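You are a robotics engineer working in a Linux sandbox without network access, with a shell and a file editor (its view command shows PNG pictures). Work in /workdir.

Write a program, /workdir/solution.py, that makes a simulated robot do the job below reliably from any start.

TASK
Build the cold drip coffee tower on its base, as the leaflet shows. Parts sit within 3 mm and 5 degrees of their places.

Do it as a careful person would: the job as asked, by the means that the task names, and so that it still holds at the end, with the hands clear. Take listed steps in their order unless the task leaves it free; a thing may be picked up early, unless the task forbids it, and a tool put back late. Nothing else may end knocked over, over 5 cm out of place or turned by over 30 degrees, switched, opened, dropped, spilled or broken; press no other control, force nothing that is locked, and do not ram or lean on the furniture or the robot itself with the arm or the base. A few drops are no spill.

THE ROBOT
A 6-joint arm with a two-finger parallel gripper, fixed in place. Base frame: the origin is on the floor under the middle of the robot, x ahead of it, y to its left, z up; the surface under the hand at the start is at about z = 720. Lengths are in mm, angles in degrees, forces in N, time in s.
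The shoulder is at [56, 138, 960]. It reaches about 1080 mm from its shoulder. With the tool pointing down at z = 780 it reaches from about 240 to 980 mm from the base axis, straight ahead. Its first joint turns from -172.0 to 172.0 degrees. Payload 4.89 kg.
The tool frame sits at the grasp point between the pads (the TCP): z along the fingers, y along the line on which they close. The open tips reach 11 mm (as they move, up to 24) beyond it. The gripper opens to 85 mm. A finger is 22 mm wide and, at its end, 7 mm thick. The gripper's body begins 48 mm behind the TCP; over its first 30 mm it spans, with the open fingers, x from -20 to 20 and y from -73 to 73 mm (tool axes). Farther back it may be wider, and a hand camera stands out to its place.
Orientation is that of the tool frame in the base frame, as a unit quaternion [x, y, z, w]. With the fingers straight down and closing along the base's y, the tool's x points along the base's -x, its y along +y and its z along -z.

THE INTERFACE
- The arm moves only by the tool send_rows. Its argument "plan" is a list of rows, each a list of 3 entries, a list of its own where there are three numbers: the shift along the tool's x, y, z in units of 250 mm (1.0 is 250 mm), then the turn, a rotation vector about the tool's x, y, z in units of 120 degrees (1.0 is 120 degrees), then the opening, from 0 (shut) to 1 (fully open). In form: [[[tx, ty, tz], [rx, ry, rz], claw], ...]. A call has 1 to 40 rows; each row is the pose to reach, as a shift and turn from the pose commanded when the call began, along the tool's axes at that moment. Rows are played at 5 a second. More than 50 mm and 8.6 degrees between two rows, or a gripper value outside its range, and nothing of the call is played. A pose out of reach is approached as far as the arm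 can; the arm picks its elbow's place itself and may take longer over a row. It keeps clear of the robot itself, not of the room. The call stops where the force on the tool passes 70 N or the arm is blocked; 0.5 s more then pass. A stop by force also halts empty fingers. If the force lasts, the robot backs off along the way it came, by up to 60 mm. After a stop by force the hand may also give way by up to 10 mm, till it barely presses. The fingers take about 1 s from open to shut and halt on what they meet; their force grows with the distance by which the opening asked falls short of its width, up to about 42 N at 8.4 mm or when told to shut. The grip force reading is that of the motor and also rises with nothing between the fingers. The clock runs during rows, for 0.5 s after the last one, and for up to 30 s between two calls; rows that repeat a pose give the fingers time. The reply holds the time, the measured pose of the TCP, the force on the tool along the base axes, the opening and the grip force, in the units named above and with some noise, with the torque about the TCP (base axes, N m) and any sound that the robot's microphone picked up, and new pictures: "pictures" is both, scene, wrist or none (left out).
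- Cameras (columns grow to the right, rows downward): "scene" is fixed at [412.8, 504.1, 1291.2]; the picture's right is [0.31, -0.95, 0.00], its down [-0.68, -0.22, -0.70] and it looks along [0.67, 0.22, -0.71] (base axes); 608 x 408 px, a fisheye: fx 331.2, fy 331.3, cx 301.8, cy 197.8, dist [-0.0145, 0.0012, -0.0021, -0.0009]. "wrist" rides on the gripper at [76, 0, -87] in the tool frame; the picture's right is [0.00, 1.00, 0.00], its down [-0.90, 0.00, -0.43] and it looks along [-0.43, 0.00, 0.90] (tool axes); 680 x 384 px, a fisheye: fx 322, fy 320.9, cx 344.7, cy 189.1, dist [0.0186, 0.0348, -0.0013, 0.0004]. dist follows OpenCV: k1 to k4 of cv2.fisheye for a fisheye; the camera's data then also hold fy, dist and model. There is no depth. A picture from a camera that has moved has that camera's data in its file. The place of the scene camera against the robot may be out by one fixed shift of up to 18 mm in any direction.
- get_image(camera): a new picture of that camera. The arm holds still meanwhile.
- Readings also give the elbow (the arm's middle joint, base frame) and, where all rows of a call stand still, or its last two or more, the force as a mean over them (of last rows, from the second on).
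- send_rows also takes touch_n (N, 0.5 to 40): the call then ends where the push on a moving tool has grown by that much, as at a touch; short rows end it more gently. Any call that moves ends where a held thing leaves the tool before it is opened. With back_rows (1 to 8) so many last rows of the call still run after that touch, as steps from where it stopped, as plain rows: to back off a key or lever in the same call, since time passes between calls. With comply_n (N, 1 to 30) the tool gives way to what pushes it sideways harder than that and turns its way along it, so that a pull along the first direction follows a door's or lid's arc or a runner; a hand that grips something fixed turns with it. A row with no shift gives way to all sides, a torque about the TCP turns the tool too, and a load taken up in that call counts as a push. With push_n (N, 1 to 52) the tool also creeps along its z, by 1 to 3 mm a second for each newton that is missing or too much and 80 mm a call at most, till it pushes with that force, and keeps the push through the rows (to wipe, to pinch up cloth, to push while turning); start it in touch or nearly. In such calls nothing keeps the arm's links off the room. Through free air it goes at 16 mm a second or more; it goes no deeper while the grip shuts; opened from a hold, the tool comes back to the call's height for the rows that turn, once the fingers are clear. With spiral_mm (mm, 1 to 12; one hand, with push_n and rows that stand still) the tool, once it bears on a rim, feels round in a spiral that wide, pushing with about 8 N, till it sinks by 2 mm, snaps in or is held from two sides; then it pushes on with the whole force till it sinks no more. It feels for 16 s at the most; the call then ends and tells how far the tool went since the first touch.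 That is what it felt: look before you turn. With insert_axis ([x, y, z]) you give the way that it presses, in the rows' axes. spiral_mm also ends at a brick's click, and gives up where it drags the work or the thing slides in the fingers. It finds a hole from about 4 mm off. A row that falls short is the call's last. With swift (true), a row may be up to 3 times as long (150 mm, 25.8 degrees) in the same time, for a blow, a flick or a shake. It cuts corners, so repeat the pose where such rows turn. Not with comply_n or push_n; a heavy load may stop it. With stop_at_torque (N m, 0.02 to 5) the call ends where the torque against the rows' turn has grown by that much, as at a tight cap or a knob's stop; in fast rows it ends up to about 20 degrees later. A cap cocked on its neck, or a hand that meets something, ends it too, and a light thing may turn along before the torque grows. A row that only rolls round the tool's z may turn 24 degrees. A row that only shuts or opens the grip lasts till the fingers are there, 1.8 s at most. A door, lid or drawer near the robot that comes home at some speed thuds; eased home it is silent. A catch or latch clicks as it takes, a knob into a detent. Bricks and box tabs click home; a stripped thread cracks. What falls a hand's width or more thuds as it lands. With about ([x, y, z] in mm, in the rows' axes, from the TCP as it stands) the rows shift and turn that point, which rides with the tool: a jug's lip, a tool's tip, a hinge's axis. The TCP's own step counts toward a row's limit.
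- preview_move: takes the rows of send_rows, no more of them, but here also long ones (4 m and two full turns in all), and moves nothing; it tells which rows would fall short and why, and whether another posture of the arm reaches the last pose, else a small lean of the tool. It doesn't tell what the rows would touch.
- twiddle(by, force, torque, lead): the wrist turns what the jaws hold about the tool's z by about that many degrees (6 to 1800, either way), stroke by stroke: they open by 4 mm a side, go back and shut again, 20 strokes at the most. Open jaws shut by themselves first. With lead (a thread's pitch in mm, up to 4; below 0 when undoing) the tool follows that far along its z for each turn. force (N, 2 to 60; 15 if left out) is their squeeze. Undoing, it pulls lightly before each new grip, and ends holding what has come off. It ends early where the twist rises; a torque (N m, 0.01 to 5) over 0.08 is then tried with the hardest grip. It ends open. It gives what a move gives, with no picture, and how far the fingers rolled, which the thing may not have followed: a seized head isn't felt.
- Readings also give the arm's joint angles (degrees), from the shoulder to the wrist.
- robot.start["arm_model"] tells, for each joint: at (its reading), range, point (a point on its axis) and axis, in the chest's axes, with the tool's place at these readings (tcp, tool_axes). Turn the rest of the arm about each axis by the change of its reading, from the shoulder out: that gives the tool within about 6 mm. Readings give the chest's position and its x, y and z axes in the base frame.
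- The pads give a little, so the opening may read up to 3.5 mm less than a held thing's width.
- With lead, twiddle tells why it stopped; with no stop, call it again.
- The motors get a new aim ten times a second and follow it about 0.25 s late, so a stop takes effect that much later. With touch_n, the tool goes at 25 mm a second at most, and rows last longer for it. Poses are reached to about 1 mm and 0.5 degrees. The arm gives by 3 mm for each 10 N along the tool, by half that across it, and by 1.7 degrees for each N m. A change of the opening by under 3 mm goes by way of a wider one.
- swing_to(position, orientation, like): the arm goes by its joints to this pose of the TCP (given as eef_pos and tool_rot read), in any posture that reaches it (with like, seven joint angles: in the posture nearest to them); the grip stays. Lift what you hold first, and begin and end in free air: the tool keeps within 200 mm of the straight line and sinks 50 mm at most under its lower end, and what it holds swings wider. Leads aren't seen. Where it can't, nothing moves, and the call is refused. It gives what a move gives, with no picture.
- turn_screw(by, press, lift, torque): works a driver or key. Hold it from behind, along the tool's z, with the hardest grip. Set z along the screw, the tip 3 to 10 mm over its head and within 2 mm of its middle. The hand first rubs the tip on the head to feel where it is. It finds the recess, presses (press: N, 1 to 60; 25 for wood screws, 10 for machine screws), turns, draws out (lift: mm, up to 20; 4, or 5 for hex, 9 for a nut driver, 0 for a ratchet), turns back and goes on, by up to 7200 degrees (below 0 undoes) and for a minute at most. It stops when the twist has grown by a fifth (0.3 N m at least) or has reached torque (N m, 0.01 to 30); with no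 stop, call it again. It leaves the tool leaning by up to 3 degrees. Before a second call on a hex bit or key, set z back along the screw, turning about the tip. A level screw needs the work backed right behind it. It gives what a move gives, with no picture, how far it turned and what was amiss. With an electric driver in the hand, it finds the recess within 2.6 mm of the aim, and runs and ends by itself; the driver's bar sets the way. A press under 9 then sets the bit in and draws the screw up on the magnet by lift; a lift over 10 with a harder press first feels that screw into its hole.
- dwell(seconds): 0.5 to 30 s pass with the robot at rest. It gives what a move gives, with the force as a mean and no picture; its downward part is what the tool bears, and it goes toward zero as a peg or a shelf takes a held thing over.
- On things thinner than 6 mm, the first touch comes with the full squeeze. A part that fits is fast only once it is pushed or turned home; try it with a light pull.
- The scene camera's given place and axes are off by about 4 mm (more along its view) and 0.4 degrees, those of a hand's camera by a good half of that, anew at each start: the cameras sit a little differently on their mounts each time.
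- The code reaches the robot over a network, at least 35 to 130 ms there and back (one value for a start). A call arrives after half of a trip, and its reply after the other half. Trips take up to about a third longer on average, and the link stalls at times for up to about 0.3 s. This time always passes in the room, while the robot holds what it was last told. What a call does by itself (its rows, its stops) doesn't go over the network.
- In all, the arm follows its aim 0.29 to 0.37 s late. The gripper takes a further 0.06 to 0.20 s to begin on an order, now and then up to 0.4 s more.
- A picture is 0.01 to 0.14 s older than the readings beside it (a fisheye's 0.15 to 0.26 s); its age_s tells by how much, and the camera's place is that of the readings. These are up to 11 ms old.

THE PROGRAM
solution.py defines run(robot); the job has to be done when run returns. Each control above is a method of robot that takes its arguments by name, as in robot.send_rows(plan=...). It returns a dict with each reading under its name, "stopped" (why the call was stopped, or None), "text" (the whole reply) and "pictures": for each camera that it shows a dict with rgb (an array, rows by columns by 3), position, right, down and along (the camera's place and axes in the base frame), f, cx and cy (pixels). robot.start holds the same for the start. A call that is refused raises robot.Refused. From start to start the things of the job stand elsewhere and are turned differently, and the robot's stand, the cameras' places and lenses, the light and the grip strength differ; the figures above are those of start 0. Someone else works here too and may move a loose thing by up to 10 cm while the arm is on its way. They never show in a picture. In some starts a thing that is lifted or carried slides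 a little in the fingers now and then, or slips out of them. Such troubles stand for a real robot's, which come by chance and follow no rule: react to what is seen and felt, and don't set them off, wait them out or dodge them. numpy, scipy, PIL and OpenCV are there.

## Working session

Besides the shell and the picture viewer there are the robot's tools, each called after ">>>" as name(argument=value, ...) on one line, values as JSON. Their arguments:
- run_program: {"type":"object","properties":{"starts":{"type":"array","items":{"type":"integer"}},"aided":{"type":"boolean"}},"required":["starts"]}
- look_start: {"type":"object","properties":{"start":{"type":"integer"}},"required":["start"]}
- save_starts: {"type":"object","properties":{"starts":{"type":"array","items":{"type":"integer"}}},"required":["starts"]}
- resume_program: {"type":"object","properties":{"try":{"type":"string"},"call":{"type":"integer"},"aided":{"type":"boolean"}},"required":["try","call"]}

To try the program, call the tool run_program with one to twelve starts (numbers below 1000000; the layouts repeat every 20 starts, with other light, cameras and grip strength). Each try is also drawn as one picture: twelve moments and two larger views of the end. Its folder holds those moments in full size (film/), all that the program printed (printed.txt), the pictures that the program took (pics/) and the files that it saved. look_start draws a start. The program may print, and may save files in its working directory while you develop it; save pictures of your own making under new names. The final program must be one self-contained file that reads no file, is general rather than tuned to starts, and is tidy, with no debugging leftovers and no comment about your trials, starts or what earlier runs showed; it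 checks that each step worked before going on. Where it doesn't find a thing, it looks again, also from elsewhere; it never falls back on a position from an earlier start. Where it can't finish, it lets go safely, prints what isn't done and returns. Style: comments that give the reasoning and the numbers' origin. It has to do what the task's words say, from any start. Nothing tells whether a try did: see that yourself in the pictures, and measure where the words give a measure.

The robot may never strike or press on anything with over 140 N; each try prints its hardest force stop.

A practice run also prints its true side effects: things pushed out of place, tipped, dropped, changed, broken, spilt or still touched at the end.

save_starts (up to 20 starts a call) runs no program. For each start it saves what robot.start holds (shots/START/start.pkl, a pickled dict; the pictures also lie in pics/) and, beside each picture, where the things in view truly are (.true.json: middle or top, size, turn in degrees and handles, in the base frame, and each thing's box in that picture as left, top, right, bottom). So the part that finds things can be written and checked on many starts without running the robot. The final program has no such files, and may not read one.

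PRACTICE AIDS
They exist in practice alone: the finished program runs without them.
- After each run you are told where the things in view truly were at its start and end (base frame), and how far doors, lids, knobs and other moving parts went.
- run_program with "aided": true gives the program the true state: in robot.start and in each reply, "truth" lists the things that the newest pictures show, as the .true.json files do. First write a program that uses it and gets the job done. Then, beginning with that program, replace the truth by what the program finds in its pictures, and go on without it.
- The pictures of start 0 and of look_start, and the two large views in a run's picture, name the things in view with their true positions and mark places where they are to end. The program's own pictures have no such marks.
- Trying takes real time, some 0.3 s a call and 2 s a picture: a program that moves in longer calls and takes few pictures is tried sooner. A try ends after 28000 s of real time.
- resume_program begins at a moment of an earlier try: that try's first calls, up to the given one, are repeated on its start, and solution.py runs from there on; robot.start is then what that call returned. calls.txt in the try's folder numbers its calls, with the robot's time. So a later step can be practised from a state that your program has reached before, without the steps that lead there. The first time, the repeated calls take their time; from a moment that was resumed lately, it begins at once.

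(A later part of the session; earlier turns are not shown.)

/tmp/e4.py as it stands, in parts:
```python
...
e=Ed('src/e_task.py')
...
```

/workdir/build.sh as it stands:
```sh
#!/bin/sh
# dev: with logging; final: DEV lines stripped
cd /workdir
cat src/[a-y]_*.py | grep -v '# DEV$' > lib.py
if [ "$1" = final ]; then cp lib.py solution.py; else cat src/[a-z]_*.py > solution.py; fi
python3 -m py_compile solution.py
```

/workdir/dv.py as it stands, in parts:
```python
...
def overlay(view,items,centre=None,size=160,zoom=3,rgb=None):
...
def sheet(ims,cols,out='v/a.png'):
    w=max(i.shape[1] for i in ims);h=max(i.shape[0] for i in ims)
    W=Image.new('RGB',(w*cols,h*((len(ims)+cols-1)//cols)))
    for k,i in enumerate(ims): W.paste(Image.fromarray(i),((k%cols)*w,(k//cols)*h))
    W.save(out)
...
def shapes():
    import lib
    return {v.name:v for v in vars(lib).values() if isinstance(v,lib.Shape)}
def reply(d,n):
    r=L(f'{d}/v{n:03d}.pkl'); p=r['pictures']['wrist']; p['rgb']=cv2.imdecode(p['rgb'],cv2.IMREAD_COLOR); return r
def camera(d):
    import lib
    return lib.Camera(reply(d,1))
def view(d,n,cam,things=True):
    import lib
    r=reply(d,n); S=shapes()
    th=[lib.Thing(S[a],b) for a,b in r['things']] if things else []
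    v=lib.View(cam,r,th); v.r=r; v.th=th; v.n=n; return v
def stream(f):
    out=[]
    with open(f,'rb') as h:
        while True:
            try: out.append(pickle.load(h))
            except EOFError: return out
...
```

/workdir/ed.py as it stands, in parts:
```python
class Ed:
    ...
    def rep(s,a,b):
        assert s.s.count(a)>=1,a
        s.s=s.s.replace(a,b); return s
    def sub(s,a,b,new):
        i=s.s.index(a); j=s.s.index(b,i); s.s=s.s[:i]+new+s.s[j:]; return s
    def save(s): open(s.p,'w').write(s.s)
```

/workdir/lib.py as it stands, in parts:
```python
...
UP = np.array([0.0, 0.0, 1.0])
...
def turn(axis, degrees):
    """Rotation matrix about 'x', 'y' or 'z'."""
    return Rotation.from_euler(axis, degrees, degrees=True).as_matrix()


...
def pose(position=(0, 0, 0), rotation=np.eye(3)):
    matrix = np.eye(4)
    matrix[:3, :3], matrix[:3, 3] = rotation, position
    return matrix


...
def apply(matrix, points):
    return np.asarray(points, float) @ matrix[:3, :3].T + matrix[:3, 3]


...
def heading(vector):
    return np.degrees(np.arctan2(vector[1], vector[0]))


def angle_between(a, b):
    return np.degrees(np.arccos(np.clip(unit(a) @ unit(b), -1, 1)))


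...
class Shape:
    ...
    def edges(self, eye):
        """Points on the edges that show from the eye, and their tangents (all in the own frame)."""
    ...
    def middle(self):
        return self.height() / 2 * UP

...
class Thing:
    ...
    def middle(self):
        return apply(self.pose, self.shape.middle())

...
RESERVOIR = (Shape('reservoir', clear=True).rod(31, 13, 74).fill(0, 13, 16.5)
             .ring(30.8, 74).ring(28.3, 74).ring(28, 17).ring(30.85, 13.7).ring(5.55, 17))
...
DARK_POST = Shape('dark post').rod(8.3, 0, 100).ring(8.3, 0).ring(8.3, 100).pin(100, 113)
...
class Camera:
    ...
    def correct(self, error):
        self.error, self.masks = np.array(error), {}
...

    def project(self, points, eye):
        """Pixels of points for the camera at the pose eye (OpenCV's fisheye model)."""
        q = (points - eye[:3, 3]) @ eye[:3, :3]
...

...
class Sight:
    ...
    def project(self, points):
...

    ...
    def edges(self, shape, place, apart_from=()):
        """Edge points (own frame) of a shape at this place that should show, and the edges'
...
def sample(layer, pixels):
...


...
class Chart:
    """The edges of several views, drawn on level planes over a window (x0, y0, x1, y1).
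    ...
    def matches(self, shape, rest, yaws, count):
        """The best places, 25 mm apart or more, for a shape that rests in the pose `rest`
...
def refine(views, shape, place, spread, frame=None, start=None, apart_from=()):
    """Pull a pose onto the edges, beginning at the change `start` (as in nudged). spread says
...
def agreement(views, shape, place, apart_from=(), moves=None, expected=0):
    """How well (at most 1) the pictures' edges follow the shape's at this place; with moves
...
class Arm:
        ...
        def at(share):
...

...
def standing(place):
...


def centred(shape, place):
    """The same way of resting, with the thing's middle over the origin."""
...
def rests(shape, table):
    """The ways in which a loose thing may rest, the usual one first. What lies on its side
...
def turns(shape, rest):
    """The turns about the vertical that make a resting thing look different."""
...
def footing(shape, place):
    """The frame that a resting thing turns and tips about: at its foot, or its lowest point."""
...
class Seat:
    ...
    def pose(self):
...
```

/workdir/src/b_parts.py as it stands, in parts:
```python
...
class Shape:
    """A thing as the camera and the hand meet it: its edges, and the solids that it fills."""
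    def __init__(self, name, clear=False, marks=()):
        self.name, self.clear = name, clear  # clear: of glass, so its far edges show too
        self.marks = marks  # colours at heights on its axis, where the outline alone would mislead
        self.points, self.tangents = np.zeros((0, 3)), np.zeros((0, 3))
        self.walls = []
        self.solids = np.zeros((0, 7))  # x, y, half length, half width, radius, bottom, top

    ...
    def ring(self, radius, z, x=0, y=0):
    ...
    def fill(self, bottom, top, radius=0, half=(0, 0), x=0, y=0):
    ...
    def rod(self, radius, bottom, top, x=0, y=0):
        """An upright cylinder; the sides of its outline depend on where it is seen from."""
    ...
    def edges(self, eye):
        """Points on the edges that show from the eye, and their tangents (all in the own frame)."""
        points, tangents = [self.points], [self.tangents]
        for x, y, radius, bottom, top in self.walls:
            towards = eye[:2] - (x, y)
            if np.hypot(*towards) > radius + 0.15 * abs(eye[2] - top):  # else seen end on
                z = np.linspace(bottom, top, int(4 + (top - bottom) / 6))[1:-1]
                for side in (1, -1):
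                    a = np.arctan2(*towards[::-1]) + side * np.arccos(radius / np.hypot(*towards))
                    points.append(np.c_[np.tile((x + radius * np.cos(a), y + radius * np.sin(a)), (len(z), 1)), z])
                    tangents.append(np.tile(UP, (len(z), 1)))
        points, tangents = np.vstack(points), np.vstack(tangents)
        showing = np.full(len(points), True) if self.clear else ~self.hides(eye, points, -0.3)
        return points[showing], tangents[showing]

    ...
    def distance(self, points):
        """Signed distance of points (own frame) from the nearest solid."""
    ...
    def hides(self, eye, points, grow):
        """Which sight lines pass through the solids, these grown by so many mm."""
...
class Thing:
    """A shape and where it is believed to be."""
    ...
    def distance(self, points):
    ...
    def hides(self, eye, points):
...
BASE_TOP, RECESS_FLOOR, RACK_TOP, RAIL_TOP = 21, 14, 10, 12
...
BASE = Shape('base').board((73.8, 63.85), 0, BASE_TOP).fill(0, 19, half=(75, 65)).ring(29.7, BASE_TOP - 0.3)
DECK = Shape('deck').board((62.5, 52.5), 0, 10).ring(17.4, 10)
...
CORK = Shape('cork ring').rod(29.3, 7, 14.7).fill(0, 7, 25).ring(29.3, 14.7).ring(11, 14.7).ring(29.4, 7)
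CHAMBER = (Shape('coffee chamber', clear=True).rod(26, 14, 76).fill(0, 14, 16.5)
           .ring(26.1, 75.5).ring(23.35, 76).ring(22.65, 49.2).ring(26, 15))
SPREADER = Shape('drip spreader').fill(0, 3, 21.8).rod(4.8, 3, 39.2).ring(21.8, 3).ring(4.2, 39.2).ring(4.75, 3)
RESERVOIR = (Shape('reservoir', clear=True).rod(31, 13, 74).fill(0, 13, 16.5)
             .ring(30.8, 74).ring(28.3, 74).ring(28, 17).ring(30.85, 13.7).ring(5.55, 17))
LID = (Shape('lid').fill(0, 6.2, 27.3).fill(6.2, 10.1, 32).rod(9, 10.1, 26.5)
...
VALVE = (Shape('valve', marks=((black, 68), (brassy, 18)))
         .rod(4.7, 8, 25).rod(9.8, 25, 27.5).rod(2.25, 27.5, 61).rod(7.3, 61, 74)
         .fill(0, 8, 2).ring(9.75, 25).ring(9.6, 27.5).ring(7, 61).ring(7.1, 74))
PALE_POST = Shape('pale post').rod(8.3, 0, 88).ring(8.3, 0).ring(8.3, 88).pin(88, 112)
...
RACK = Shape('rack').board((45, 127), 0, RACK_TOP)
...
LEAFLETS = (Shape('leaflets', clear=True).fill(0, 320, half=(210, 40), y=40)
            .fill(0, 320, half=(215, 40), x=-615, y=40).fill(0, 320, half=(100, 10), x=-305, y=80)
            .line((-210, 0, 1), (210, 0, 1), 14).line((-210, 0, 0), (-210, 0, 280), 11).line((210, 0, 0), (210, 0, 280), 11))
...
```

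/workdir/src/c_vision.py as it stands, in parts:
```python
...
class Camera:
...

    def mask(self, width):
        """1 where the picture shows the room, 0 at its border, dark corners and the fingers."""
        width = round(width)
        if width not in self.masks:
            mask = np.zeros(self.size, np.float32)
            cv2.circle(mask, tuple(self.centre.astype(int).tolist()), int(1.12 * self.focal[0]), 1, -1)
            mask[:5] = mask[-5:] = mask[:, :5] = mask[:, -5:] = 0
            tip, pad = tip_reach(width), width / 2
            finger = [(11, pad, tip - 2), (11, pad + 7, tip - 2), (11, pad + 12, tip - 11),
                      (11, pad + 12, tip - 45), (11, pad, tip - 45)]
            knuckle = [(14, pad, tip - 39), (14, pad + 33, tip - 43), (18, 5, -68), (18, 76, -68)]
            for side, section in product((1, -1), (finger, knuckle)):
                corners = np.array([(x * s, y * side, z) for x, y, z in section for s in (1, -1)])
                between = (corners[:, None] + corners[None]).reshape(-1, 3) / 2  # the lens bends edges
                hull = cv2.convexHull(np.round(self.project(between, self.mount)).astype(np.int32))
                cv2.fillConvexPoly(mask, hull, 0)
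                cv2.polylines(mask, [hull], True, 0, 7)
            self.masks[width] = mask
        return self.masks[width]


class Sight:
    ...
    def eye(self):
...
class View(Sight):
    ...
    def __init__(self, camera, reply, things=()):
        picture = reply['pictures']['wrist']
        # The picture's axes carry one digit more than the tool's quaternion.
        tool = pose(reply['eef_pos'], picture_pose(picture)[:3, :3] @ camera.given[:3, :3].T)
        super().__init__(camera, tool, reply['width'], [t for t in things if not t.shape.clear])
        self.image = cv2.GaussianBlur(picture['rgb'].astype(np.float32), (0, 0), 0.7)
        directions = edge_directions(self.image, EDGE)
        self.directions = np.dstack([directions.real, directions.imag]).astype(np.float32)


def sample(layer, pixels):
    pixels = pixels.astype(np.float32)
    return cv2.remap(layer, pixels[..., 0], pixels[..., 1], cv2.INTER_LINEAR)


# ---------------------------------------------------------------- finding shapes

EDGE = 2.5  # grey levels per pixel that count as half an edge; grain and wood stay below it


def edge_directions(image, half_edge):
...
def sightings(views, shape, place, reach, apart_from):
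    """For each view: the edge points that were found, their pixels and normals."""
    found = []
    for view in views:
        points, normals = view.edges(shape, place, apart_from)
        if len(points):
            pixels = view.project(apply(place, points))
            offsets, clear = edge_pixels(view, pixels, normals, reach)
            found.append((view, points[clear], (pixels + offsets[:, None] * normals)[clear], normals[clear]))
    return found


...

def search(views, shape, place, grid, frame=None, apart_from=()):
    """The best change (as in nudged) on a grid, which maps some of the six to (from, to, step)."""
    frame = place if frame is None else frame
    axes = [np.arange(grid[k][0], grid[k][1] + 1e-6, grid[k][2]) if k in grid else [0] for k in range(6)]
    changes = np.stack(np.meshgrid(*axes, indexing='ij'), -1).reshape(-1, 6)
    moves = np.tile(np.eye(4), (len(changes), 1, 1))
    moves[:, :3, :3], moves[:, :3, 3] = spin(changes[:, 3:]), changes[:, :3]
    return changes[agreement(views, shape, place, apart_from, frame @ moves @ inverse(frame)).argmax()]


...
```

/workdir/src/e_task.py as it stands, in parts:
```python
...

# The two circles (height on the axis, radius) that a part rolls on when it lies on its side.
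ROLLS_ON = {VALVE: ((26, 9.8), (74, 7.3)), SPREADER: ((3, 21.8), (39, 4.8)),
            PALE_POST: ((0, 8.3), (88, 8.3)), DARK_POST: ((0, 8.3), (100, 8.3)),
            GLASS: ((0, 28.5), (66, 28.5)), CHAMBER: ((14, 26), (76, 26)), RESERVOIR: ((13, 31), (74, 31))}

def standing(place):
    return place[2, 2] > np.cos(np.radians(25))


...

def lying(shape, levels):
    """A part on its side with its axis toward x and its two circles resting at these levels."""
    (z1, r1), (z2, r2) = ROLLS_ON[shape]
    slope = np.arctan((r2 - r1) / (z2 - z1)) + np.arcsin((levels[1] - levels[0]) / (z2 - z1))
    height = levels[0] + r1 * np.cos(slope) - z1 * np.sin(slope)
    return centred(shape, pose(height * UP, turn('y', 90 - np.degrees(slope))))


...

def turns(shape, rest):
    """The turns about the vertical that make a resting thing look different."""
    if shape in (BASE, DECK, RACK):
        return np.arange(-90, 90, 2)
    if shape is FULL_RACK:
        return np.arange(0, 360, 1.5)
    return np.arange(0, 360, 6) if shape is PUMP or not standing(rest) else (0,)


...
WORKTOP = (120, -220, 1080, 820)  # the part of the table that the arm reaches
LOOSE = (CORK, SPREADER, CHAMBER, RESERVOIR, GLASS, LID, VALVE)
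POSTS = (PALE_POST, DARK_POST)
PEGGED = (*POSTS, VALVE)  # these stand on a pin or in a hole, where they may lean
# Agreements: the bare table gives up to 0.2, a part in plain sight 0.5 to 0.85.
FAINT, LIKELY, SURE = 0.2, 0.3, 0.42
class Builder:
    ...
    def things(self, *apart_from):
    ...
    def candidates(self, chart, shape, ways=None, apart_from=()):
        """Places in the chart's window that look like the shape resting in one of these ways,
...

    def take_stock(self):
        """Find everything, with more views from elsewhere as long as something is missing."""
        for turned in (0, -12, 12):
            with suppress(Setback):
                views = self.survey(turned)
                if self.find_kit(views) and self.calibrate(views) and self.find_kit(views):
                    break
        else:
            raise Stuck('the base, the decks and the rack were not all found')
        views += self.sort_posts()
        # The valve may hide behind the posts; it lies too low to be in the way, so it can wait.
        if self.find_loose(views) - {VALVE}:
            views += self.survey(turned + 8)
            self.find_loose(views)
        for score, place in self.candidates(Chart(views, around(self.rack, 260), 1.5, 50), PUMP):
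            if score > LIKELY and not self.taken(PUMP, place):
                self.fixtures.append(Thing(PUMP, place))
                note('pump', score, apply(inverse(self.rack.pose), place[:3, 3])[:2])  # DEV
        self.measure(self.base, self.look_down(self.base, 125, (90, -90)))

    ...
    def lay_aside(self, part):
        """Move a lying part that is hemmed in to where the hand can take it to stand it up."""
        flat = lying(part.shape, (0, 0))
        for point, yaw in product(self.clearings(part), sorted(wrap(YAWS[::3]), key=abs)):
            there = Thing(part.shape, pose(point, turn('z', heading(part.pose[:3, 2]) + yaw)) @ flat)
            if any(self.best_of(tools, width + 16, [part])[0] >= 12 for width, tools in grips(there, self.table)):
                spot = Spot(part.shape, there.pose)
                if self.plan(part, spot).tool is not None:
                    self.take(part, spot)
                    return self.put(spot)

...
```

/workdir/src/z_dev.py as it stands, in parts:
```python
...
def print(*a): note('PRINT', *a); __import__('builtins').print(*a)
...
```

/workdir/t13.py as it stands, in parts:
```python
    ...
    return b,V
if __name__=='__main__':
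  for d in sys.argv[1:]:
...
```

```bash
cd /workdir && cat > t24.py <<'E'
from dv import *
from lib import *
import lib
def load(d,ns):
    cam=camera(d); cam.correct(reply(d,ns[0])['error'])
    return [view(d,n,cam) for n in ns]
ims=[]
for d,ns,c,tilt in (('runs/014_start74',[105,106,107,108,109],(910,269,751),90),('runs/014_start71',[105,106],(546,106,758),41)):
    V=load(d,ns); best=[]
    for yaw in range(0,360,6):
        R=turn('z',yaw)@turn('y',tilt); p=pose(np.array(c)-R@RESERVOIR.middle(),R)
        p2=refine(V,RESERVOIR,p,(2,2,1,0,1,3),pose(c,turn('z',yaw)))
        best.append((agreement(V,RESERVOIR,p2),yaw,p2))
    best.sort(key=lambda e:-e[0]); print([(round(s,2),y) for s,y,_ in best[:6]])
    p=best[0][2]; print(apply(p,RESERVOIR.middle()),[round(agreement([v],RESERVOIR,p),2) for v in V])
    ims+=[overlay(v,[(RESERVOIR,p,[])],size=150,zoom=2.2) for v in V]
sheet(ims,4)
E
./build.sh; python3 t24.py
```

```text
[(np.float64(0.38), 84), (np.float64(0.32), 78), (np.float64(0.27), 90), (np.float64(0.15), 72), (np.float64(0.14), 6), (np.float64(0.14), 0)]
[910.36 268.5  751.11] [np.float64(0.28), np.float64(0.38), np.float64(0.42), np.float64(0.31), np.float64(0.46)]
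[(np.float64(0.52), 282), (np.float64(0.51), 288), (np.float64(0.5), 276), (np.float64(0.43), 294), (np.float64(0.39), 270), (np.float64(0.32), 300)]
[545.46 105.64 759.53] [np.float64(0.47), np.float64(0.55)]
```

View /workdir/v/a.png

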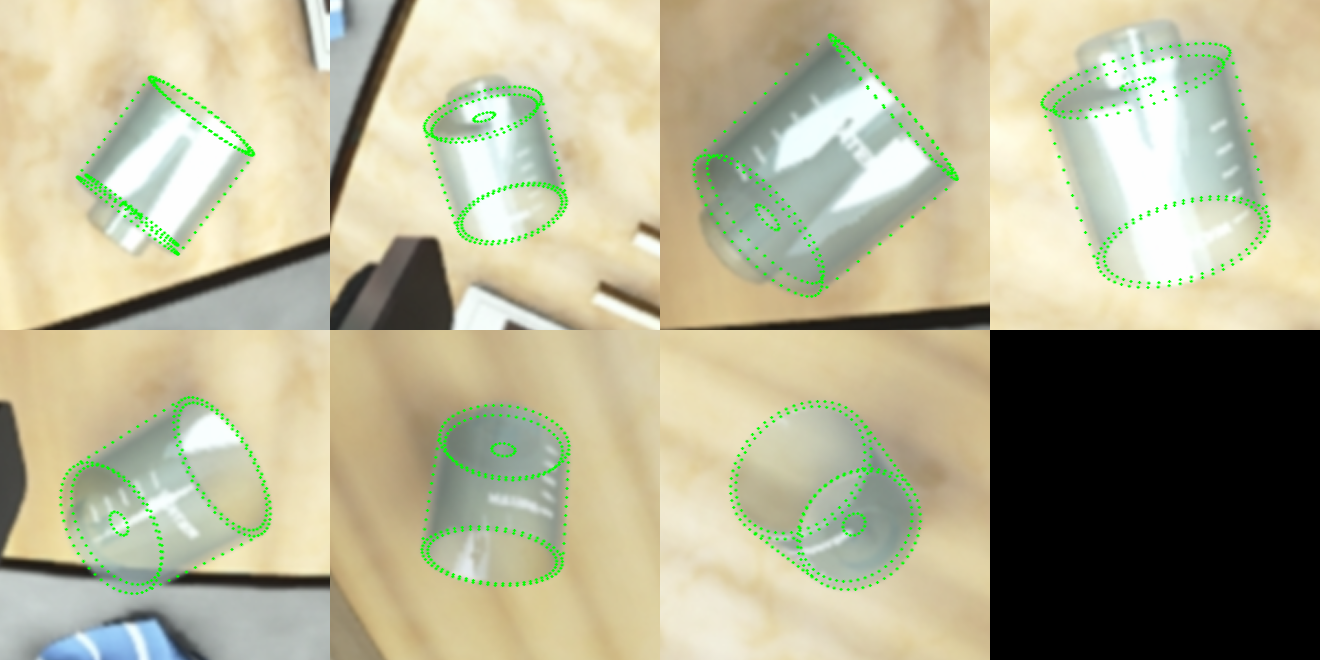

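```bash
cd /workdir && cat > t25.py <<'E'
from dv import *
from lib import *
import lib
def load(d,ns):
    cam=camera(d); cam.correct(reply(d,ns[0])['error'])
    return [view(d,n,cam) for n in ns]
def sides(views,shape,place,apart_from=()):
    total,count=np.zeros(4),np.zeros(4)
    for v in views:
        points,normals=v.edges(shape,place,apart_from)
        if not len(points): continue
        pixels=v.project(apply(place,points))
        foot,middle=v.project(apply(place,[(0,0,0),shape.middle()]))
        n=normals@(1,1j); n*=np.sign(((pixels-middle)*normals).sum(1))
        side=np.round(np.angle(n/((middle-foot)@(1,1j)+1e-9))/(np.pi/2)).astype(int)%4
        seen=sample(v.directions,pixels[None])[0]@(1,1j)
        np.add.at(total,side,(seen*np.conj(n**2)).real); np.add.at(count,side,1)
    return total/(count+3)
def cands(V,shape,ways,window,step=1.5):
    chart=Chart(V,window,step,90); out=[]
    for rest in ways:
        yaws=turns(shape,rest)
        for place in chart.matches(shape,rest,yaws,8):
            spread=(2,2,0,0,2*(not standing(rest)),3*(len(yaws)>1))
            place=refine(V,shape,place,spread,footing(shape,place))
            out.append((agreement(V,shape,place),sides(V,shape,place),place))
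    return out
if __name__=='__main__':
  tilted=lambda: centred(RESERVOIR,pose((720+16.5*np.sin(np.radians(41)))*UP,turn('y',41)))
  for d,ns,c,shape in (('runs/014_start74',[105,106],(910,269),RESERVOIR),('runs/014_start74',[107,108],(910,269),RESERVOIR),('runs/014_start74',[109,110],(750,410),RESERVOIR),('runs/014_start71',[105,106],(546,106),RESERVOIR),('runs/014_start75',[96,97],(430,680),DARK_POST)):
    V=load(d,ns); t=time.time()
    ways=rests(shape,720)+([tilted()] if shape is RESERVOIR else [])
    out=cands(V,shape,ways,(c[0]-200,c[1]-200,c[0]+200,c[1]+200))
    print(d,ns,round(time.time()-t))
    for key in (lambda e:-e[0],lambda e:-e[1].min()):
        for s,sd,p in sorted(out,key=key)[:4]: print('  %.2f'%s,sd,apply(p,shape.middle()).round(),round(angle_between(p[:3,2],UP)))
        print()
E
python3 t25.py
```

```text
runs/014_start74 [105, 106] 50
  0.46 [0.93 0.02 0.07 0.46] [1074.  389.  755.] 97
  0.40 [0.54 0.26 0.32 0.47] [1083.  405.  759.] 42
  0.37 [ 0.6   0.18  0.35 -0.19] [921. 278. 757.] 100
  0.34 [ 0.55 -0.16  0.65 -0.37] [842. 370. 755.] 80

  0.40 [0.54 0.26 0.32 0.47] [1083.  405.  759.] 42
  0.31 [0.49 0.15 0.39 0.19] [982.  95. 757.] 0
  0.30 [0.35 0.1  0.21 0.43] [943. 422. 759.] 41
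  0.29 [0.44 0.1  0.3  0.12] [884. 277. 759.] 42

runs/014_start74 [107, 108] 48
  0.60 [ 0.79 -0.23  0.   -0.23] [731. 395. 756.] 77
  0.56 [ 0.76 -0.22  0.   -0.32] [715. 412. 755.] 79
  0.52 [-0.07 -0.28  0.75 -0.32] [742. 408. 757.] 100
  0.45 [ 0.8  -0.21  0.13 -0.21] [753. 371. 755.] 78

  0.26 [0.33 0.25 0.26 0.2 ] [977. 154. 759.] 41
  0.22 [0.22 0.22 0.18 0.24] [737. 307. 757.] 0
  0.25 [0.3  0.15 0.14 0.34] [943. 428. 759.] 41
  0.18 [0.17 0.12 0.09 0.31] [913. 278. 757.] 0

runs/014_start74 [109, 110] 54
  0.58 [ 0.78  0.04 -0.17 -0.  ] [728. 325. 757.] 101
  0.45 [ 0.56 -0.31  0.63 -0.37] [777. 441. 754.] 81
  0.41 [ 0.57 -0.3   0.61 -0.3 ] [812. 405. 754.] 81
  0.40 [ 0.54 -0.26  0.6  -0.31] [805. 429. 756.] 99

  0.31 [0.21 0.31 0.21 0.48] [944. 430. 759.] 41
  0.13 [0.18 0.06 0.21 0.11] [745. 358. 757.] 0
  0.24 [0.11 0.42 0.44 0.05] [903. 267. 759.] 41
  0.15 [0.28 0.15 0.13 0.03] [894. 289. 757.] 0

runs/014_start71 [105, 106] 54
  0.51 [0.51 0.49 0.47 0.56] [545. 106. 759.] 41
  0.44 [0.39 0.57 0.47 0.25] [616. 303. 757.] 0
  0.36 [ 0.6   0.04  0.16 -0.01] [398.  48. 757.] 100
  0.35 [0.22 0.44 0.24 0.49] [689. -86. 759.] 40

  0.51 [0.51 0.49 0.47 0.56] [545. 106. 759.] 41
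  0.44 [0.39 0.57 0.47 0.25] [616. 303. 757.] 0
  0.35 [0.22 0.44 0.24 0.49] [689. -86. 759.] 40
  0.29 [0.32 0.25 0.43 0.18] [732. -80. 759.] 42

runs/014_start75 [96, 97] 20
  0.45 [0.2  0.69 0.46 0.5 ] [243. 781. 732.] 95
  0.44 [-0.13  0.75  0.33  0.4 ] [312. 819. 732.] 95
  0.44 [0.14 0.71 0.17 0.48] [412. 716. 733.] 96
  0.42 [-0.03  0.76  0.39  0.43] [406. 718. 740.] 88

  0.39 [0.24 0.49 0.23 0.45] [300. 727. 733.] 97
  0.45 [0.2  0.69 0.46 0.5 ] [243. 781. 732.] 95
  0.44 [0.14 0.71 0.17 0.48] [412. 716. 733.] 96
  0.32 [0.13 0.48 0.12 0.42] [382. 645. 734.] 84
```

```bash
cd /workdir && cp -r src src_v3 && cat ed.py && cat > t26.py <<'E'
# spout size of the lying reservoir
from t25 import *
V=load('runs/014_start74',[105,106,107,108,109]); c=(910,269,751)
R=turn('z',84)@turn('y',90); p=pose(np.array(c)-R@RESERVOIR.middle(),R)
p=refine(V,RESERVOIR,p,(2,2,1,0,1,3),pose(c,turn('z',84)))
for r in (14.5,15,15.5,16,16.5,17):
    print(r,[round(agreement(V,Shape('x').fill(13,74,31).fill(z,13,r).ring(r-0.2,z),p),2) for z in (-1,0,0.5,1,2)], round(agreement(V,Shape('x').fill(13,74,31).rod(r,0,13),p),2))
for z in (11,12,12.5,13,13.7,14.5): print(z,[round(agreement(V,Shape('x').fill(z,74,r).ring(r,z),p),2) for r in (30,30.5,31)])
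E
python3 t26.py | sed 's/np.float64//g'; python3 - <<'E'
from dv import *
for d in ('runs/014_start71','runs/014_start75'):
    for n in list(range(1,8))+list(range(105,122) if '71' in d else range(81,98)):
        r=reply(d,n); print(n,np.round(r['eef_pos']),end='; ')
    print()
E
```

```text
class Ed:
    def __init__(s,p): s.p=p; s.s=open(p).read()
    def rep(s,a,b):
        assert s.s.count(a)>=1,a
        s.s=s.s.replace(a,b); return s
    def sub(s,a,b,new):
        i=s.s.index(a); j=s.s.index(b,i); s.s=s.s[:i]+new+s.s[j:]; return s
    def save(s): open(s.p,'w').write(s.s)
14.5 [(0.37), (0.4), (0.37), (0.32), (0.12)] 0.13
15 [(0.35), (0.42), (0.41), (0.34), (0.15)] 0.12
15.5 [(0.35), (0.45), (0.44), (0.4), (0.21)] 0.16
16 [(0.35), (0.49), (0.49), (0.46), (0.3)] 0.33
16.5 [(0.29), (0.45), (0.46), (0.43), (0.32)] 0.39
17 [(0.28), (0.46), (0.48), (0.46), (0.35)] 0.35
11 [(0.23), (0.18), (0.12)]
12 [(0.4), (0.37), (0.32)]
12.5 [(0.41), (0.39), (0.37)]
13 [(0.38), (0.38), (0.39)]
13.7 [(0.35), (0.36), (0.38)]
14.5 [(0.31), (0.33), (0.35)]
1 [ 521.   -1. 1003.]; 2 [ 431.  268. 1002.]; 3 [ 234.  427. 1001.]; 4 [ 470.  629. 1002.]; 5 [ 667.  439. 1003.]; 6 [ 784.  194. 1002.]; 7 [ 804.  -80. 1000.]; 105 [539. 137. 980.]; 106 [539. 138. 980.]; 107 [766. -57. 890.]; 108 [766. -59. 889.]; 109 [398.  49. 880.]; 110 [398.  49. 881.]; 111 [756. -61. 881.]; 112 [756. -61. 880.]; 113 [ 519.   -3. 1000.]; 114 [434. 268. 999.]; 115 [ 235.  426. 1000.]; 116 [ 471.  626. 1002.]; 117 [ 668.  439. 1000.]; 118 [ 784.  190. 1002.]; 119 [ 806.  -80. 1000.]; 120 [758. 442. 878.]; 121 [760. 441. 879.]; 
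1 [ 520.   -1. 1002.]; 2 [ 431.  270. 1001.]; 3 [ 234.  423. 1003.]; 4 [ 469.  628. 1001.]; 5 [ 667.  439. 1002.]; 6 [ 782.  194. 1002.]; 7 [ 805.  -79. 1004.]; 81 [627. 559. 980.]; 82 [626. 558. 980.]; 83 [747. 498. 880.]; 84 [748. 498. 880.]; 85 [593. 539. 880.]; 86 [593. 540. 880.]; 87 [545. 365. 879.]; 88 [544. 365. 880.]; 89 [ 520.   -3. 1000.]; 90 [ 434.  268. 1000.]; 91 [ 236.  423. 1000.]; 92 [ 470.  629. 1000.]; 93 [ 669.  438. 1001.]; 94 [ 785.  192. 1000.]; 95 [805. -80. 999.]; 96 [356. 666. 879.]; 97 [355. 665. 878.]; 
```

```bash
cd /workdir && cat > t27.py <<'E'
from t25 import *
NEW={'reservoir':(Shape('reservoir', clear=True).rod(31, 13, 74).rod(16.4,0, 13).ring(16.1,0.3).ring(30.8, 74).ring(28.3, 74).ring(28, 17).ring(30.85, 13.7).ring(5.55, 17)),
'coffee chamber':(Shape('coffee chamber', clear=True).rod(26, 14, 76).rod(16.4,0, 14).ring(16.1,0.3).ring(26.1, 75.5).ring(23.35, 76).ring(22.65, 49.2).ring(26, 15))}
S=shapes(); res={}
for d in sorted(glob.glob('runs/01[34]_*')):
    for n,name,place,tag in stream(d+'/fits.pkl'):
        if name in NEW and standing(place):
            v=load(d,[n]); th=own(v[0],name,place)
            out=[]
            for sh in (S[name],NEW[name]):
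                p=refine(v,sh,place,(1,1,0,0,0,0),None,None,th); out.append((agreement(v,sh,p,th),p))
            res.setdefault((name,tag),[]).append((out[0][0],out[1][0],np.linalg.norm(out[0][1][:3,3]-out[1][1][:3,3])))
for k,a in res.items():
    a=np.array(a); print(k,len(a),'min',a.min(0),'med',np.median(a,0),'max',a.max(0))
E
python3 t27.py; for r in runs/014_*; do grep -h "inspect" $r/log.txt; done | awk '{n=$4; if ($5 !~ /^[0-9]/) {n=n" "$5; s=$6} else s=$5; if(!(n in m)||s<m[n])m[n]=s; c[n]++} END{for(k in m) print k, c[k], m[k]}'
```

```text
('coffee chamber', 'fit') 56 min [0.56 0.52 0.  ] med [0.67 0.58 0.01] max [0.76 0.76 0.03]
('coffee chamber', 'hold') 32 min [0.41 0.37 0.  ] med [0.58 0.5  0.02] max [0.67 0.59 0.03]
('reservoir', 'fit') 63 min [0.56 0.53 0.  ] med [0.69 0.63 0.  ] max [0.78 0.78 0.02]
('reservoir', 'hold') 26 min [0.47 0.4  0.  ] med [0.63 0.54 0.01] max [0.69 0.61 0.05]
('coffee chamber', 'inspect') 16 min [0.57 0.57 0.  ] med [0.63 0.63 0.  ] max [0.75 0.75 0.  ]
('reservoir', 'inspect') 10 min [0.55 0.55 0.  ] med [0.63 0.63 0.  ] max [0.66 0.66 0.  ]
reservoir 5 0.62
pale post 32 0.61
drip spreader 8 0.74
lid 5 0.71
dark post 29 0.63
deck 15 0.73
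catch glass 8 0.55
valve 5 0.64
cork ring 8 0.79
coffee chamber 8 0.64
```

```bash
cd /workdir && python3 - <<'E'
from ed import Ed
e=Ed('src/b_parts.py')
e.rep("""        showing = np.full(len(points), True) if self.clear else ~self.hides(eye, points, -0.3)
""","""        showing = ~self.hides(eye, points, -0.3)
        if self.clear and angle_between(eye - self.middle(), UP) < 60:
            showing |= points[:, 2] >= self.solids[0, 5]  # from above, all of its body shows through
""")
e.rep("  # clear: of glass, so its far edges show too","  # clear: of glass, so it hides nothing behind it")
e.rep("""CHAMBER = (Shape('coffee chamber', clear=True).rod(26, 14, 76).fill(0, 14, 16.5)
""","""CHAMBER = (Shape('coffee chamber', clear=True).rod(26, 14, 76).rod(16.4, 0, 13.9).ring(16.2, 0.2)
""")
e.rep("""RESERVOIR = (Shape('reservoir', clear=True).rod(31, 13, 74).fill(0, 13, 16.5)
""","""RESERVOIR = (Shape('reservoir', clear=True).rod(31, 12.5, 74).rod(16.4, 0, 12.4).ring(16.2, 0.2)
""")
e.save()

e=Ed('src/c_vision.py')
e.rep("""    def mask(self, width):""","""    def blank(self, mask, corners, eye):
        \"\"\"Zero a mask where a convex solid with these corners shows, and 3 pixels round it.\"\"\"
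        between = (corners[:, None] + corners[None]).reshape(-1, 3) / 2  # the lens bends edges
        hull = cv2.convexHull(np.round(self.project(between, eye)).astype(np.int32))
        cv2.fillConvexPoly(mask, hull, 0)
        cv2.polylines(mask, [hull], True, 0, 7)

    def mask(self, width):""")
e.sub("                corners = np.array([(x * s, y * side, z)","            self.masks[width] = mask",
"""                self.blank(mask, np.array([(x * s, y * side, z) for x, y, z in section for s in (1, -1)]), self.mount)
""")
e.rep("""        self.directions = np.dstack([directions.real, directions.imag]).astype(np.float32)
""","""        self.directions = np.dstack([directions.real, directions.imag]).astype(np.float32)

    def keep_news(self, earlier, things, table):
        \"\"\"Ignore these things, and all that an earlier view from about here showed just so.\"\"\"
        points = self.eye[:3, 3] * (1, 1, 0) + [(250, 0, table), (-125, 215, table), (-125, -215, table)]
        warp = cv2.getAffineTransform(*(view.project(points).astype(np.float32) for view in (earlier, self)))
        old, slack = cv2.warpAffine(earlier.image, warp, self.camera.size[::-1]), np.ones((5, 5))
        changed = np.maximum(self.image - cv2.dilate(old, slack), cv2.erode(old, slack) - self.image).max(2) > 4 * EDGE
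        self.free = self.free * cv2.dilate(changed.astype(np.float32), np.ones((21, 21)))
        for thing in things:
            for corners in np.split(thing.hull(), len(thing.shape.solids)):
                self.camera.blank(self.free, corners, self.eye)
""")
e.rep("""def search(views,""","""def all_round(views, shape, place, apart_from=()):
    \"\"\"The agreement on the worst of a shape's four sides. Any straight edge can pass for one
    side of a part that lies, so the mean over all sides says too little there.\"\"\"
    total, count = np.zeros(4), np.zeros(4)
    for view in views:
        points, normals = view.edges(shape, place, apart_from)
        if len(points):
            pixels, normals = (flat @ (1, 1j) for flat in (view.project(apply(place, points)), normals))
            foot, middle = view.project(apply(place, [(0, 0, 0), shape.middle()])) @ (1, 1j)
            outward = normals * np.sign(((pixels - middle) * np.conj(normals)).real)
            side = np.round(np.angle(outward * np.conj(middle - foot), deg=True) / 90).astype(int) % 4
            seen = sample(view.directions, np.c_[pixels.real, pixels.imag][None])[0] @ (1, 1j)
            total += np.bincount(side, (seen * np.conj(normals ** 2)).real, 4)
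            count += np.bincount(side, None, 4)
    return (total / (count + 2)).min()


def search(views,""")
e.save()

e=Ed('src/e_task.py')
e.rep("""

def standing(place):""","""# These two are top-heavy on their spouts, and may come to lean on spout and shoulder.
LEANS_ON = {CHAMBER: ((0, 16.4), (14, 26)), RESERVOIR: ((0, 16.4), (12.5, 31))}


def standing(place):""")
e.sub("def lying(shape, levels):","def turns(",'''def lying(shape, circles, levels):
    """A part on its side with its axis toward x and two of its circles resting at these levels."""
    (z1, r1), (z2, r2) = circles
    slope = np.arctan((r2 - r1) / (z2 - z1)) + np.arcsin((levels[1] - levels[0]) / (z2 - z1))
    height = levels[0] + r1 * np.cos(slope) - z1 * np.sin(slope)
    return centred(shape, pose(height * UP, turn('y', 90 - np.degrees(slope))))


def rests(shape, table):
    """The ways in which a loose thing may rest, the usual one first. Either end of what is
    slim may lie on the table, on the rack, or on the rack's pins or a board of that height."""
    feet = {DECK: (RAIL_TOP, 0), VALVE: (), PALE_POST: (RACK_TOP, 0), DARK_POST: (RACK_TOP, 0)}.get(shape, (0,))
    levels = table + np.array([0, RACK_TOP, 22] if shape in PEGGED else [0])
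    return ([pose((table + z) * UP) for z in feet]
            + [lying(shape, ROLLS_ON[shape], pair) for pair in product(levels, repeat=2) if shape in ROLLS_ON]
            + [lying(shape, circles, (table, table)) for circles in LEANS_ON.get(shape, ())])


''')
e.rep("LEANS_ON = {CHAMBER: ((0, 16.4), (14, 26)), RESERVOIR: ((0, 16.4), (12.5, 31))}","LEANS_ON = {CHAMBER: [((0, 16.4), (14, 26))], RESERVOIR: [((0, 16.4), (12.5, 31))]}")
e.rep("""POSTS = (PALE_POST, DARK_POST)
PEGGED = (*POSTS, VALVE)  # these stand on a pin or in a hole, where they may lean
""","")
e.rep("""# The two circles (height on the axis""","""POSTS = (PALE_POST, DARK_POST)
PEGGED = (*POSTS, VALVE)  # these stand on a pin or in a hole, where they may lean
# The two circles (height on the axis""")
e.rep("lying(part.shape, (0, 0))","lying(part.shape, ROLLS_ON[part.shape], (0, 0))")
e.sub("        found = []\n        for rest in ways or","    def take_stock",'''        found, views = [], chart.views
        for rest in ways or rests(shape, self.table)[:1]:
            yaws = turns(shape, rest)
            if standing(rest):
                for place in chart.matches(shape, rest, yaws, 8):
                    place = refine(views, shape, place, (2, 2, 0, 0, 0, 3 * (len(yaws) > 1)), None, None, apart_from)
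                    found.append((agreement(views, shape, place, apart_from), place))
                continue
            # From above, what lies looks much the same turned round, so each sector has its say.
            for place in (p for sector in np.split(yaws, 6) for p in chart.matches(shape, rest, sector, 3)):
                frame = footing(shape, place)
                start = search(views, shape, place, {0: (-4, 4, 2), 1: (-4, 4, 2)}, frame, apart_from)
                place = refine(views, shape, place, (2, 2, 0, 0, 2, 3), frame, start, apart_from)
                found.append((np.mean([judge(views, shape, place, apart_from) for judge in (agreement, all_round)]), place))
        return sorted(found, key=lambda entry: -entry[0])

    def taken(self, shape, place, apart_from=()):
        """Whether another known thing stands at this place."""
        if standing(place):
            core, others = place[:3, 3] + np.outer(np.arange(3, 40, 6), UP), self.things(self.rails, *apart_from)
            others = [t for t in others if not (t is self.rack and shape in POSTS)]  # its pins go into them
        else:
            core, others = apply(place, np.outer(np.arange(3, shape.height(), 3), UP)), self.things(*apart_from)
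        return any(t.distance(core).min() < 1 for t in others)

''')
e.save()
E
./build.sh; cat > t28.py <<'E'
from t25 import *
def builder(d,n,name):
    r=reply(d,n); b=object.__new__(Builder); S=shapes(); th=[Thing(S[a],p) for a,p in r['things']]
    b.table=[t for t in th if t.shape is BASE][0].pose[2,3]
    b.fixtures,b.loose,b.built=th,[],[]
    b.socket,b.rack,b.rails=th[:3]
    return b
def show(b,shape,found,k=5):
    for s,p in found[:k]: print('  %.2f'%s,apply(p,shape.middle()).round(),'tilt',round(angle_between(p[:3,2],UP)),'yaw',round(heading(p[:3,2])),'taken' if b.taken(shape,p) else '')
if __name__=='__main__':
  for d,ns,c,shape in (('runs/014_start74',[107,108],(910,269),RESERVOIR),('runs/014_start74',[107],(910,269),RESERVOIR),('runs/014_start74',[109,110],(750,410),RESERVOIR),('runs/014_start71',[105,106],(546,106),RESERVOIR),('runs/014_start75',[96,97],(430,680),DARK_POST),('runs/014_start75',[85,86],(600,540),DARK_POST)):
    V=load(d,ns); t=time.time(); b=builder(d,ns[0],shape.name)
    found=b.candidates(Chart(V,(c[0]-90,c[1]-90,c[0]+90,c[1]+90),1.25,90),shape,rests(shape,b.table))
    print(d,ns,round(time.time()-t)); show(b,shape,found)
  ims=[]
  for d,n0,shape in (('runs/014_start71',113,RESERVOIR),('runs/014_start75',89,DARK_POST)):
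    V=load(d,range(n0,n0+7)); O=[view(d,n,V[0].camera) for n in range(1,8)]; b=builder(d,n0,''); t=time.time()
    for v,o in zip(V,O):
        v.keep_news(o,[t for t in b.things() if t.shape not in (RACK,LEAFLETS)],b.table); ims.append(cv2.resize((v.image*(0.3+0.7*v.free[...,None])).astype(np.uint8),None,fx=.5,fy=.5,interpolation=cv2.INTER_AREA))
    found=b.candidates(Chart(V,WORKTOP,2.5,90),shape,rests(shape,b.table))
    print(d,round(time.time()-t)); show(b,shape,found,8)
  sheet(ims,4)
E
python3 t28.py
```

```text
runs/014_start74 [107, 108] 22
  0.50 [910. 269. 751.] tilt 91 yaw 84 
  0.32 [912. 281. 752.] tilt 88 yaw -97 
  0.18 [912. 278. 757.] tilt 0 yaw 0 
  0.16 [848. 355. 759.] tilt 40 yaw -108 
  0.15 [917. 275. 751.] tilt 90 yaw 173 
runs/014_start74 [107] 15
  0.55 [910. 268. 751.] tilt 91 yaw 84 
  0.23 [915. 278. 757.] tilt 0 yaw 0 
  0.20 [912. 281. 751.] tilt 90 yaw -97 
  0.16 [998. 340. 754.] tilt 83 yaw -60 
  0.16 [1002.  348.  752.] tilt 89 yaw 121 
runs/014_start74 [109, 110] 20
  0.24 [758. 477. 757.] tilt 0 yaw 0 
  0.18 [732. 340. 751.] tilt 90 yaw 97 taken
  0.17 [696. 450. 757.] tilt 0 yaw 0 
  0.17 [794. 441. 757.] tilt 0 yaw 0 
  0.14 [723. 423. 757.] tilt 0 yaw 0 
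runs/014_start71 [105, 106] 21
  0.54 [546. 106. 759.] tilt 41 yaw -77 
  0.31 [546. 106. 759.] tilt 41 yaw -65 
  0.21 [547. 102. 751.] tilt 91 yaw -72 
  0.20 [542. 120. 757.] tilt 0 yaw 0 
  0.19 [549.  89. 757.] tilt 0 yaw 0 
runs/014_start75 [96, 97] 51
  0.29 [412. 717. 733.] tilt 96 yaw 132 
  0.28 [366. 657. 744.] tilt 97 yaw -44 
  0.28 [363. 664. 734.] tilt 84 yaw 136 
  0.27 [425. 667. 745.] tilt 83 yaw 42 
  0.27 [423. 666. 751.] tilt 89 yaw 43 
runs/014_start75 [85, 86] 51
  0.70 [628. 559. 786.] tilt 0 yaw 0 
  0.28 [682. 590. 741.] tilt 77 yaw 140 taken
  0.26 [570. 519. 731.] tilt 94 yaw -138 taken
  0.26 [595. 574. 736.] tilt 92 yaw -25 taken
  0.26 [535. 485. 725.] tilt 93 yaw 42 taken
runs/014_start71 64
  0.54 [546. 105. 759.] tilt 41 yaw -78 
  0.32 [549. 107. 759.] tilt 39 yaw -65 
  0.24 [733. -82. 759.] tilt 41 yaw 37 
  0.23 [932. 143. 759.] tilt 41 yaw 162 
  0.23 [344. 700. 757.] tilt 0 yaw 0 
  0.21 [842. -33. 751.] tilt 90 yaw -66 
  0.21 [934. 137. 759.] tilt 41 yaw -162 
  0.21 [730. -81. 759.] tilt 40 yaw 62 
runs/014_start75 116
  0.69 [628. 559. 786.] tilt 0 yaw 0 
  0.38 [370. 651. 786.] tilt 0 yaw 0 
  0.37 [358. 663. 750.] tilt 90 yaw 135 
  0.35 [405. 713. 744.] tilt 84 yaw 136 
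  0.34 [403. 715. 742.] tilt 95 yaw 134 
  0.34 [405. 711. 751.] tilt 89 yaw 135 
  0.33 [404. 716. 739.] tilt 89 yaw 135 
  0.30 [404. 715. 739.] tilt 79 yaw 137 
```

View /workdir/v/a.png

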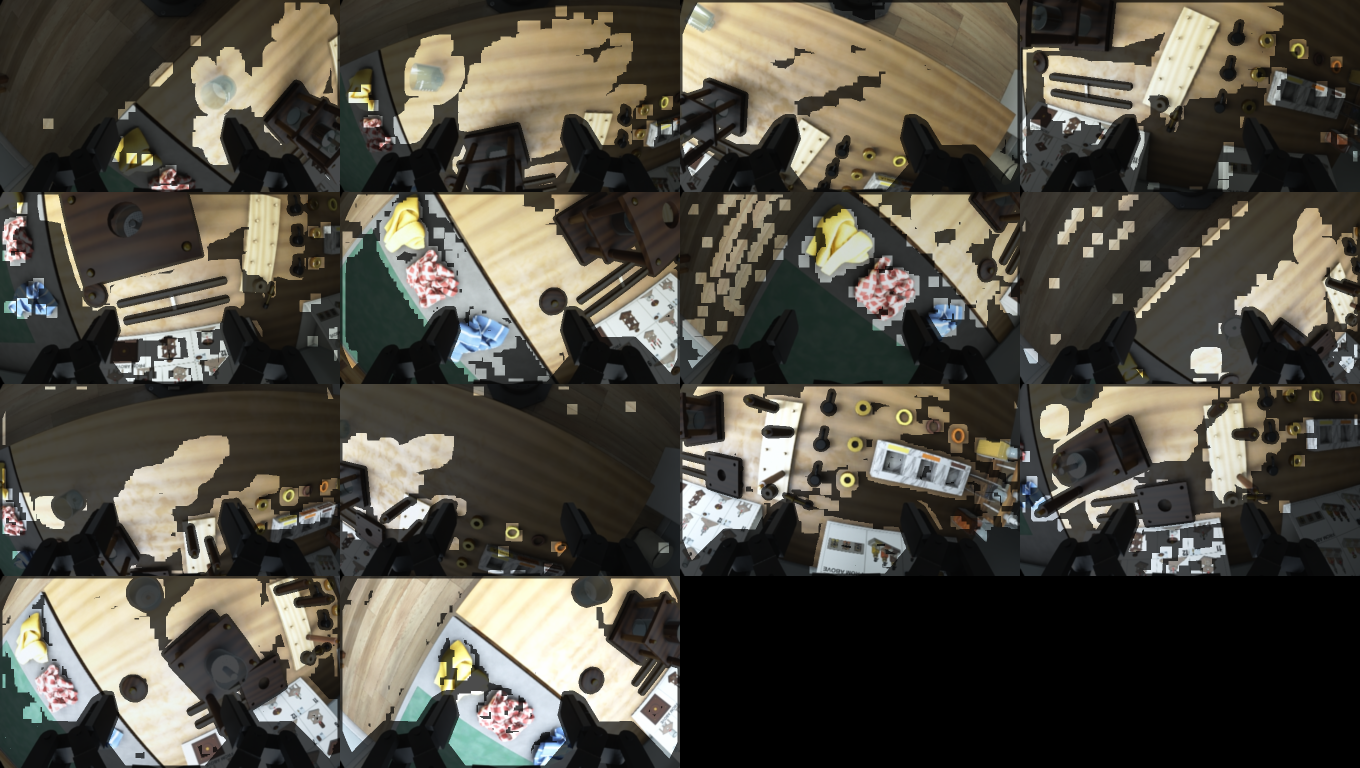

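```bash
cd /workdir && cat > t29.py <<'E'
from t28 import *
def news(self,earlier,things,table,use):
    if use:
        points = self.eye[:3, 3] * (1, 1, 0) + [(250, 0, table), (-125, 215, table), (-125, -215, table)]
        warp = cv2.getAffineTransform(*(view.project(points).astype(np.float32) for view in (earlier, self)))
        old, slack = cv2.warpAffine(earlier.image, warp, self.camera.size[::-1]), np.ones((5, 5))
        old*=np.median((self.image+1)/(old+1),(0,1))
        changed = np.maximum(self.image - cv2.dilate(old, slack), cv2.erode(old, slack) - self.image).max(2) > 6 * EDGE
        self.free = self.free * cv2.dilate(changed.astype(np.float32), np.ones((21, 21)))
    self.free=self.free.copy()
    for thing in things:
        for corners in np.split(thing.hull(), len(thing.shape.solids)): self.camera.blank(self.free, corners, self.eye)
use=int(sys.argv[1]); ims=[]
for d,n0,shape in (('runs/014_start71',113,RESERVOIR),('runs/014_start75',89,DARK_POST)):
    V=load(d,range(n0,n0+7)); O=[view(d,n,V[0].camera) for n in range(1,8)]; b=builder(d,n0,''); t=time.time()
    for v,o in zip(V,O):
        news(v,o,[t for t in b.things() if t.shape not in (RACK,LEAFLETS)],b.table,use); ims.append(cv2.resize((v.image*(0.3+0.7*v.free[...,None])).astype(np.uint8),None,fx=.5,fy=.5,interpolation=cv2.INTER_AREA))
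    found=b.candidates(Chart(V,WORKTOP,2.5,90),shape,rests(shape,b.table))
    print(use,d,round(time.time()-t)); show(b,shape,found,6)
if use: sheet(ims,4)
E
python3 t29.py 0 > o0.txt & python3 t29.py 1 > o1.txt; wait; cat o0.txt o1.txt
```

```text
0 runs/014_start71 69
  0.54 [546. 105. 759.] tilt 41 yaw -78 
  0.32 [549. 107. 759.] tilt 39 yaw -65 
  0.31 [377. -84. 750.] tilt 92 yaw 46 
  0.27 [149. 770. 757.] tilt 0 yaw 0 
  0.24 [268. 798. 757.] tilt 0 yaw 0 
  0.23 [930. 143. 759.] tilt 40 yaw 156 
0 runs/014_start75 137
  0.70 [628. 559. 786.] tilt 0 yaw 0 
  0.31 [357. 664. 750.] tilt 90 yaw 136 
  0.29 [367. 655. 751.] tilt 90 yaw -44 
  0.28 [404. 713. 745.] tilt 83 yaw 137 
  0.27 [404. 716. 735.] tilt 83 yaw 136 
  0.26 [402. 719. 733.] tilt 85 yaw -47 
1 runs/014_start71 64
  0.54 [546. 105. 759.] tilt 41 yaw -78 
  0.32 [549. 107. 759.] tilt 39 yaw -65 
  0.19 [453. 655. 757.] tilt 0 yaw 0 
  0.19 [373. 596. 757.] tilt 0 yaw 0 
  0.18 [400. 614. 757.] tilt 0 yaw 0 
  0.17 [420. 630. 757.] tilt 0 yaw 0 
1 runs/014_start75 150
  0.72 [628. 559. 786.] tilt 0 yaw 0 
  0.30 [379. 557. 776.] tilt 0 yaw 0 
  0.28 [942. -82. 776.] tilt 0 yaw 0 
  0.26 [614. 604. 740.] tilt 78 yaw 110 taken
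  0.24 [567. 519. 736.] tilt 100 yaw -134 taken
  0.23 [279. 542. 786.] tilt 0 yaw 0 
```

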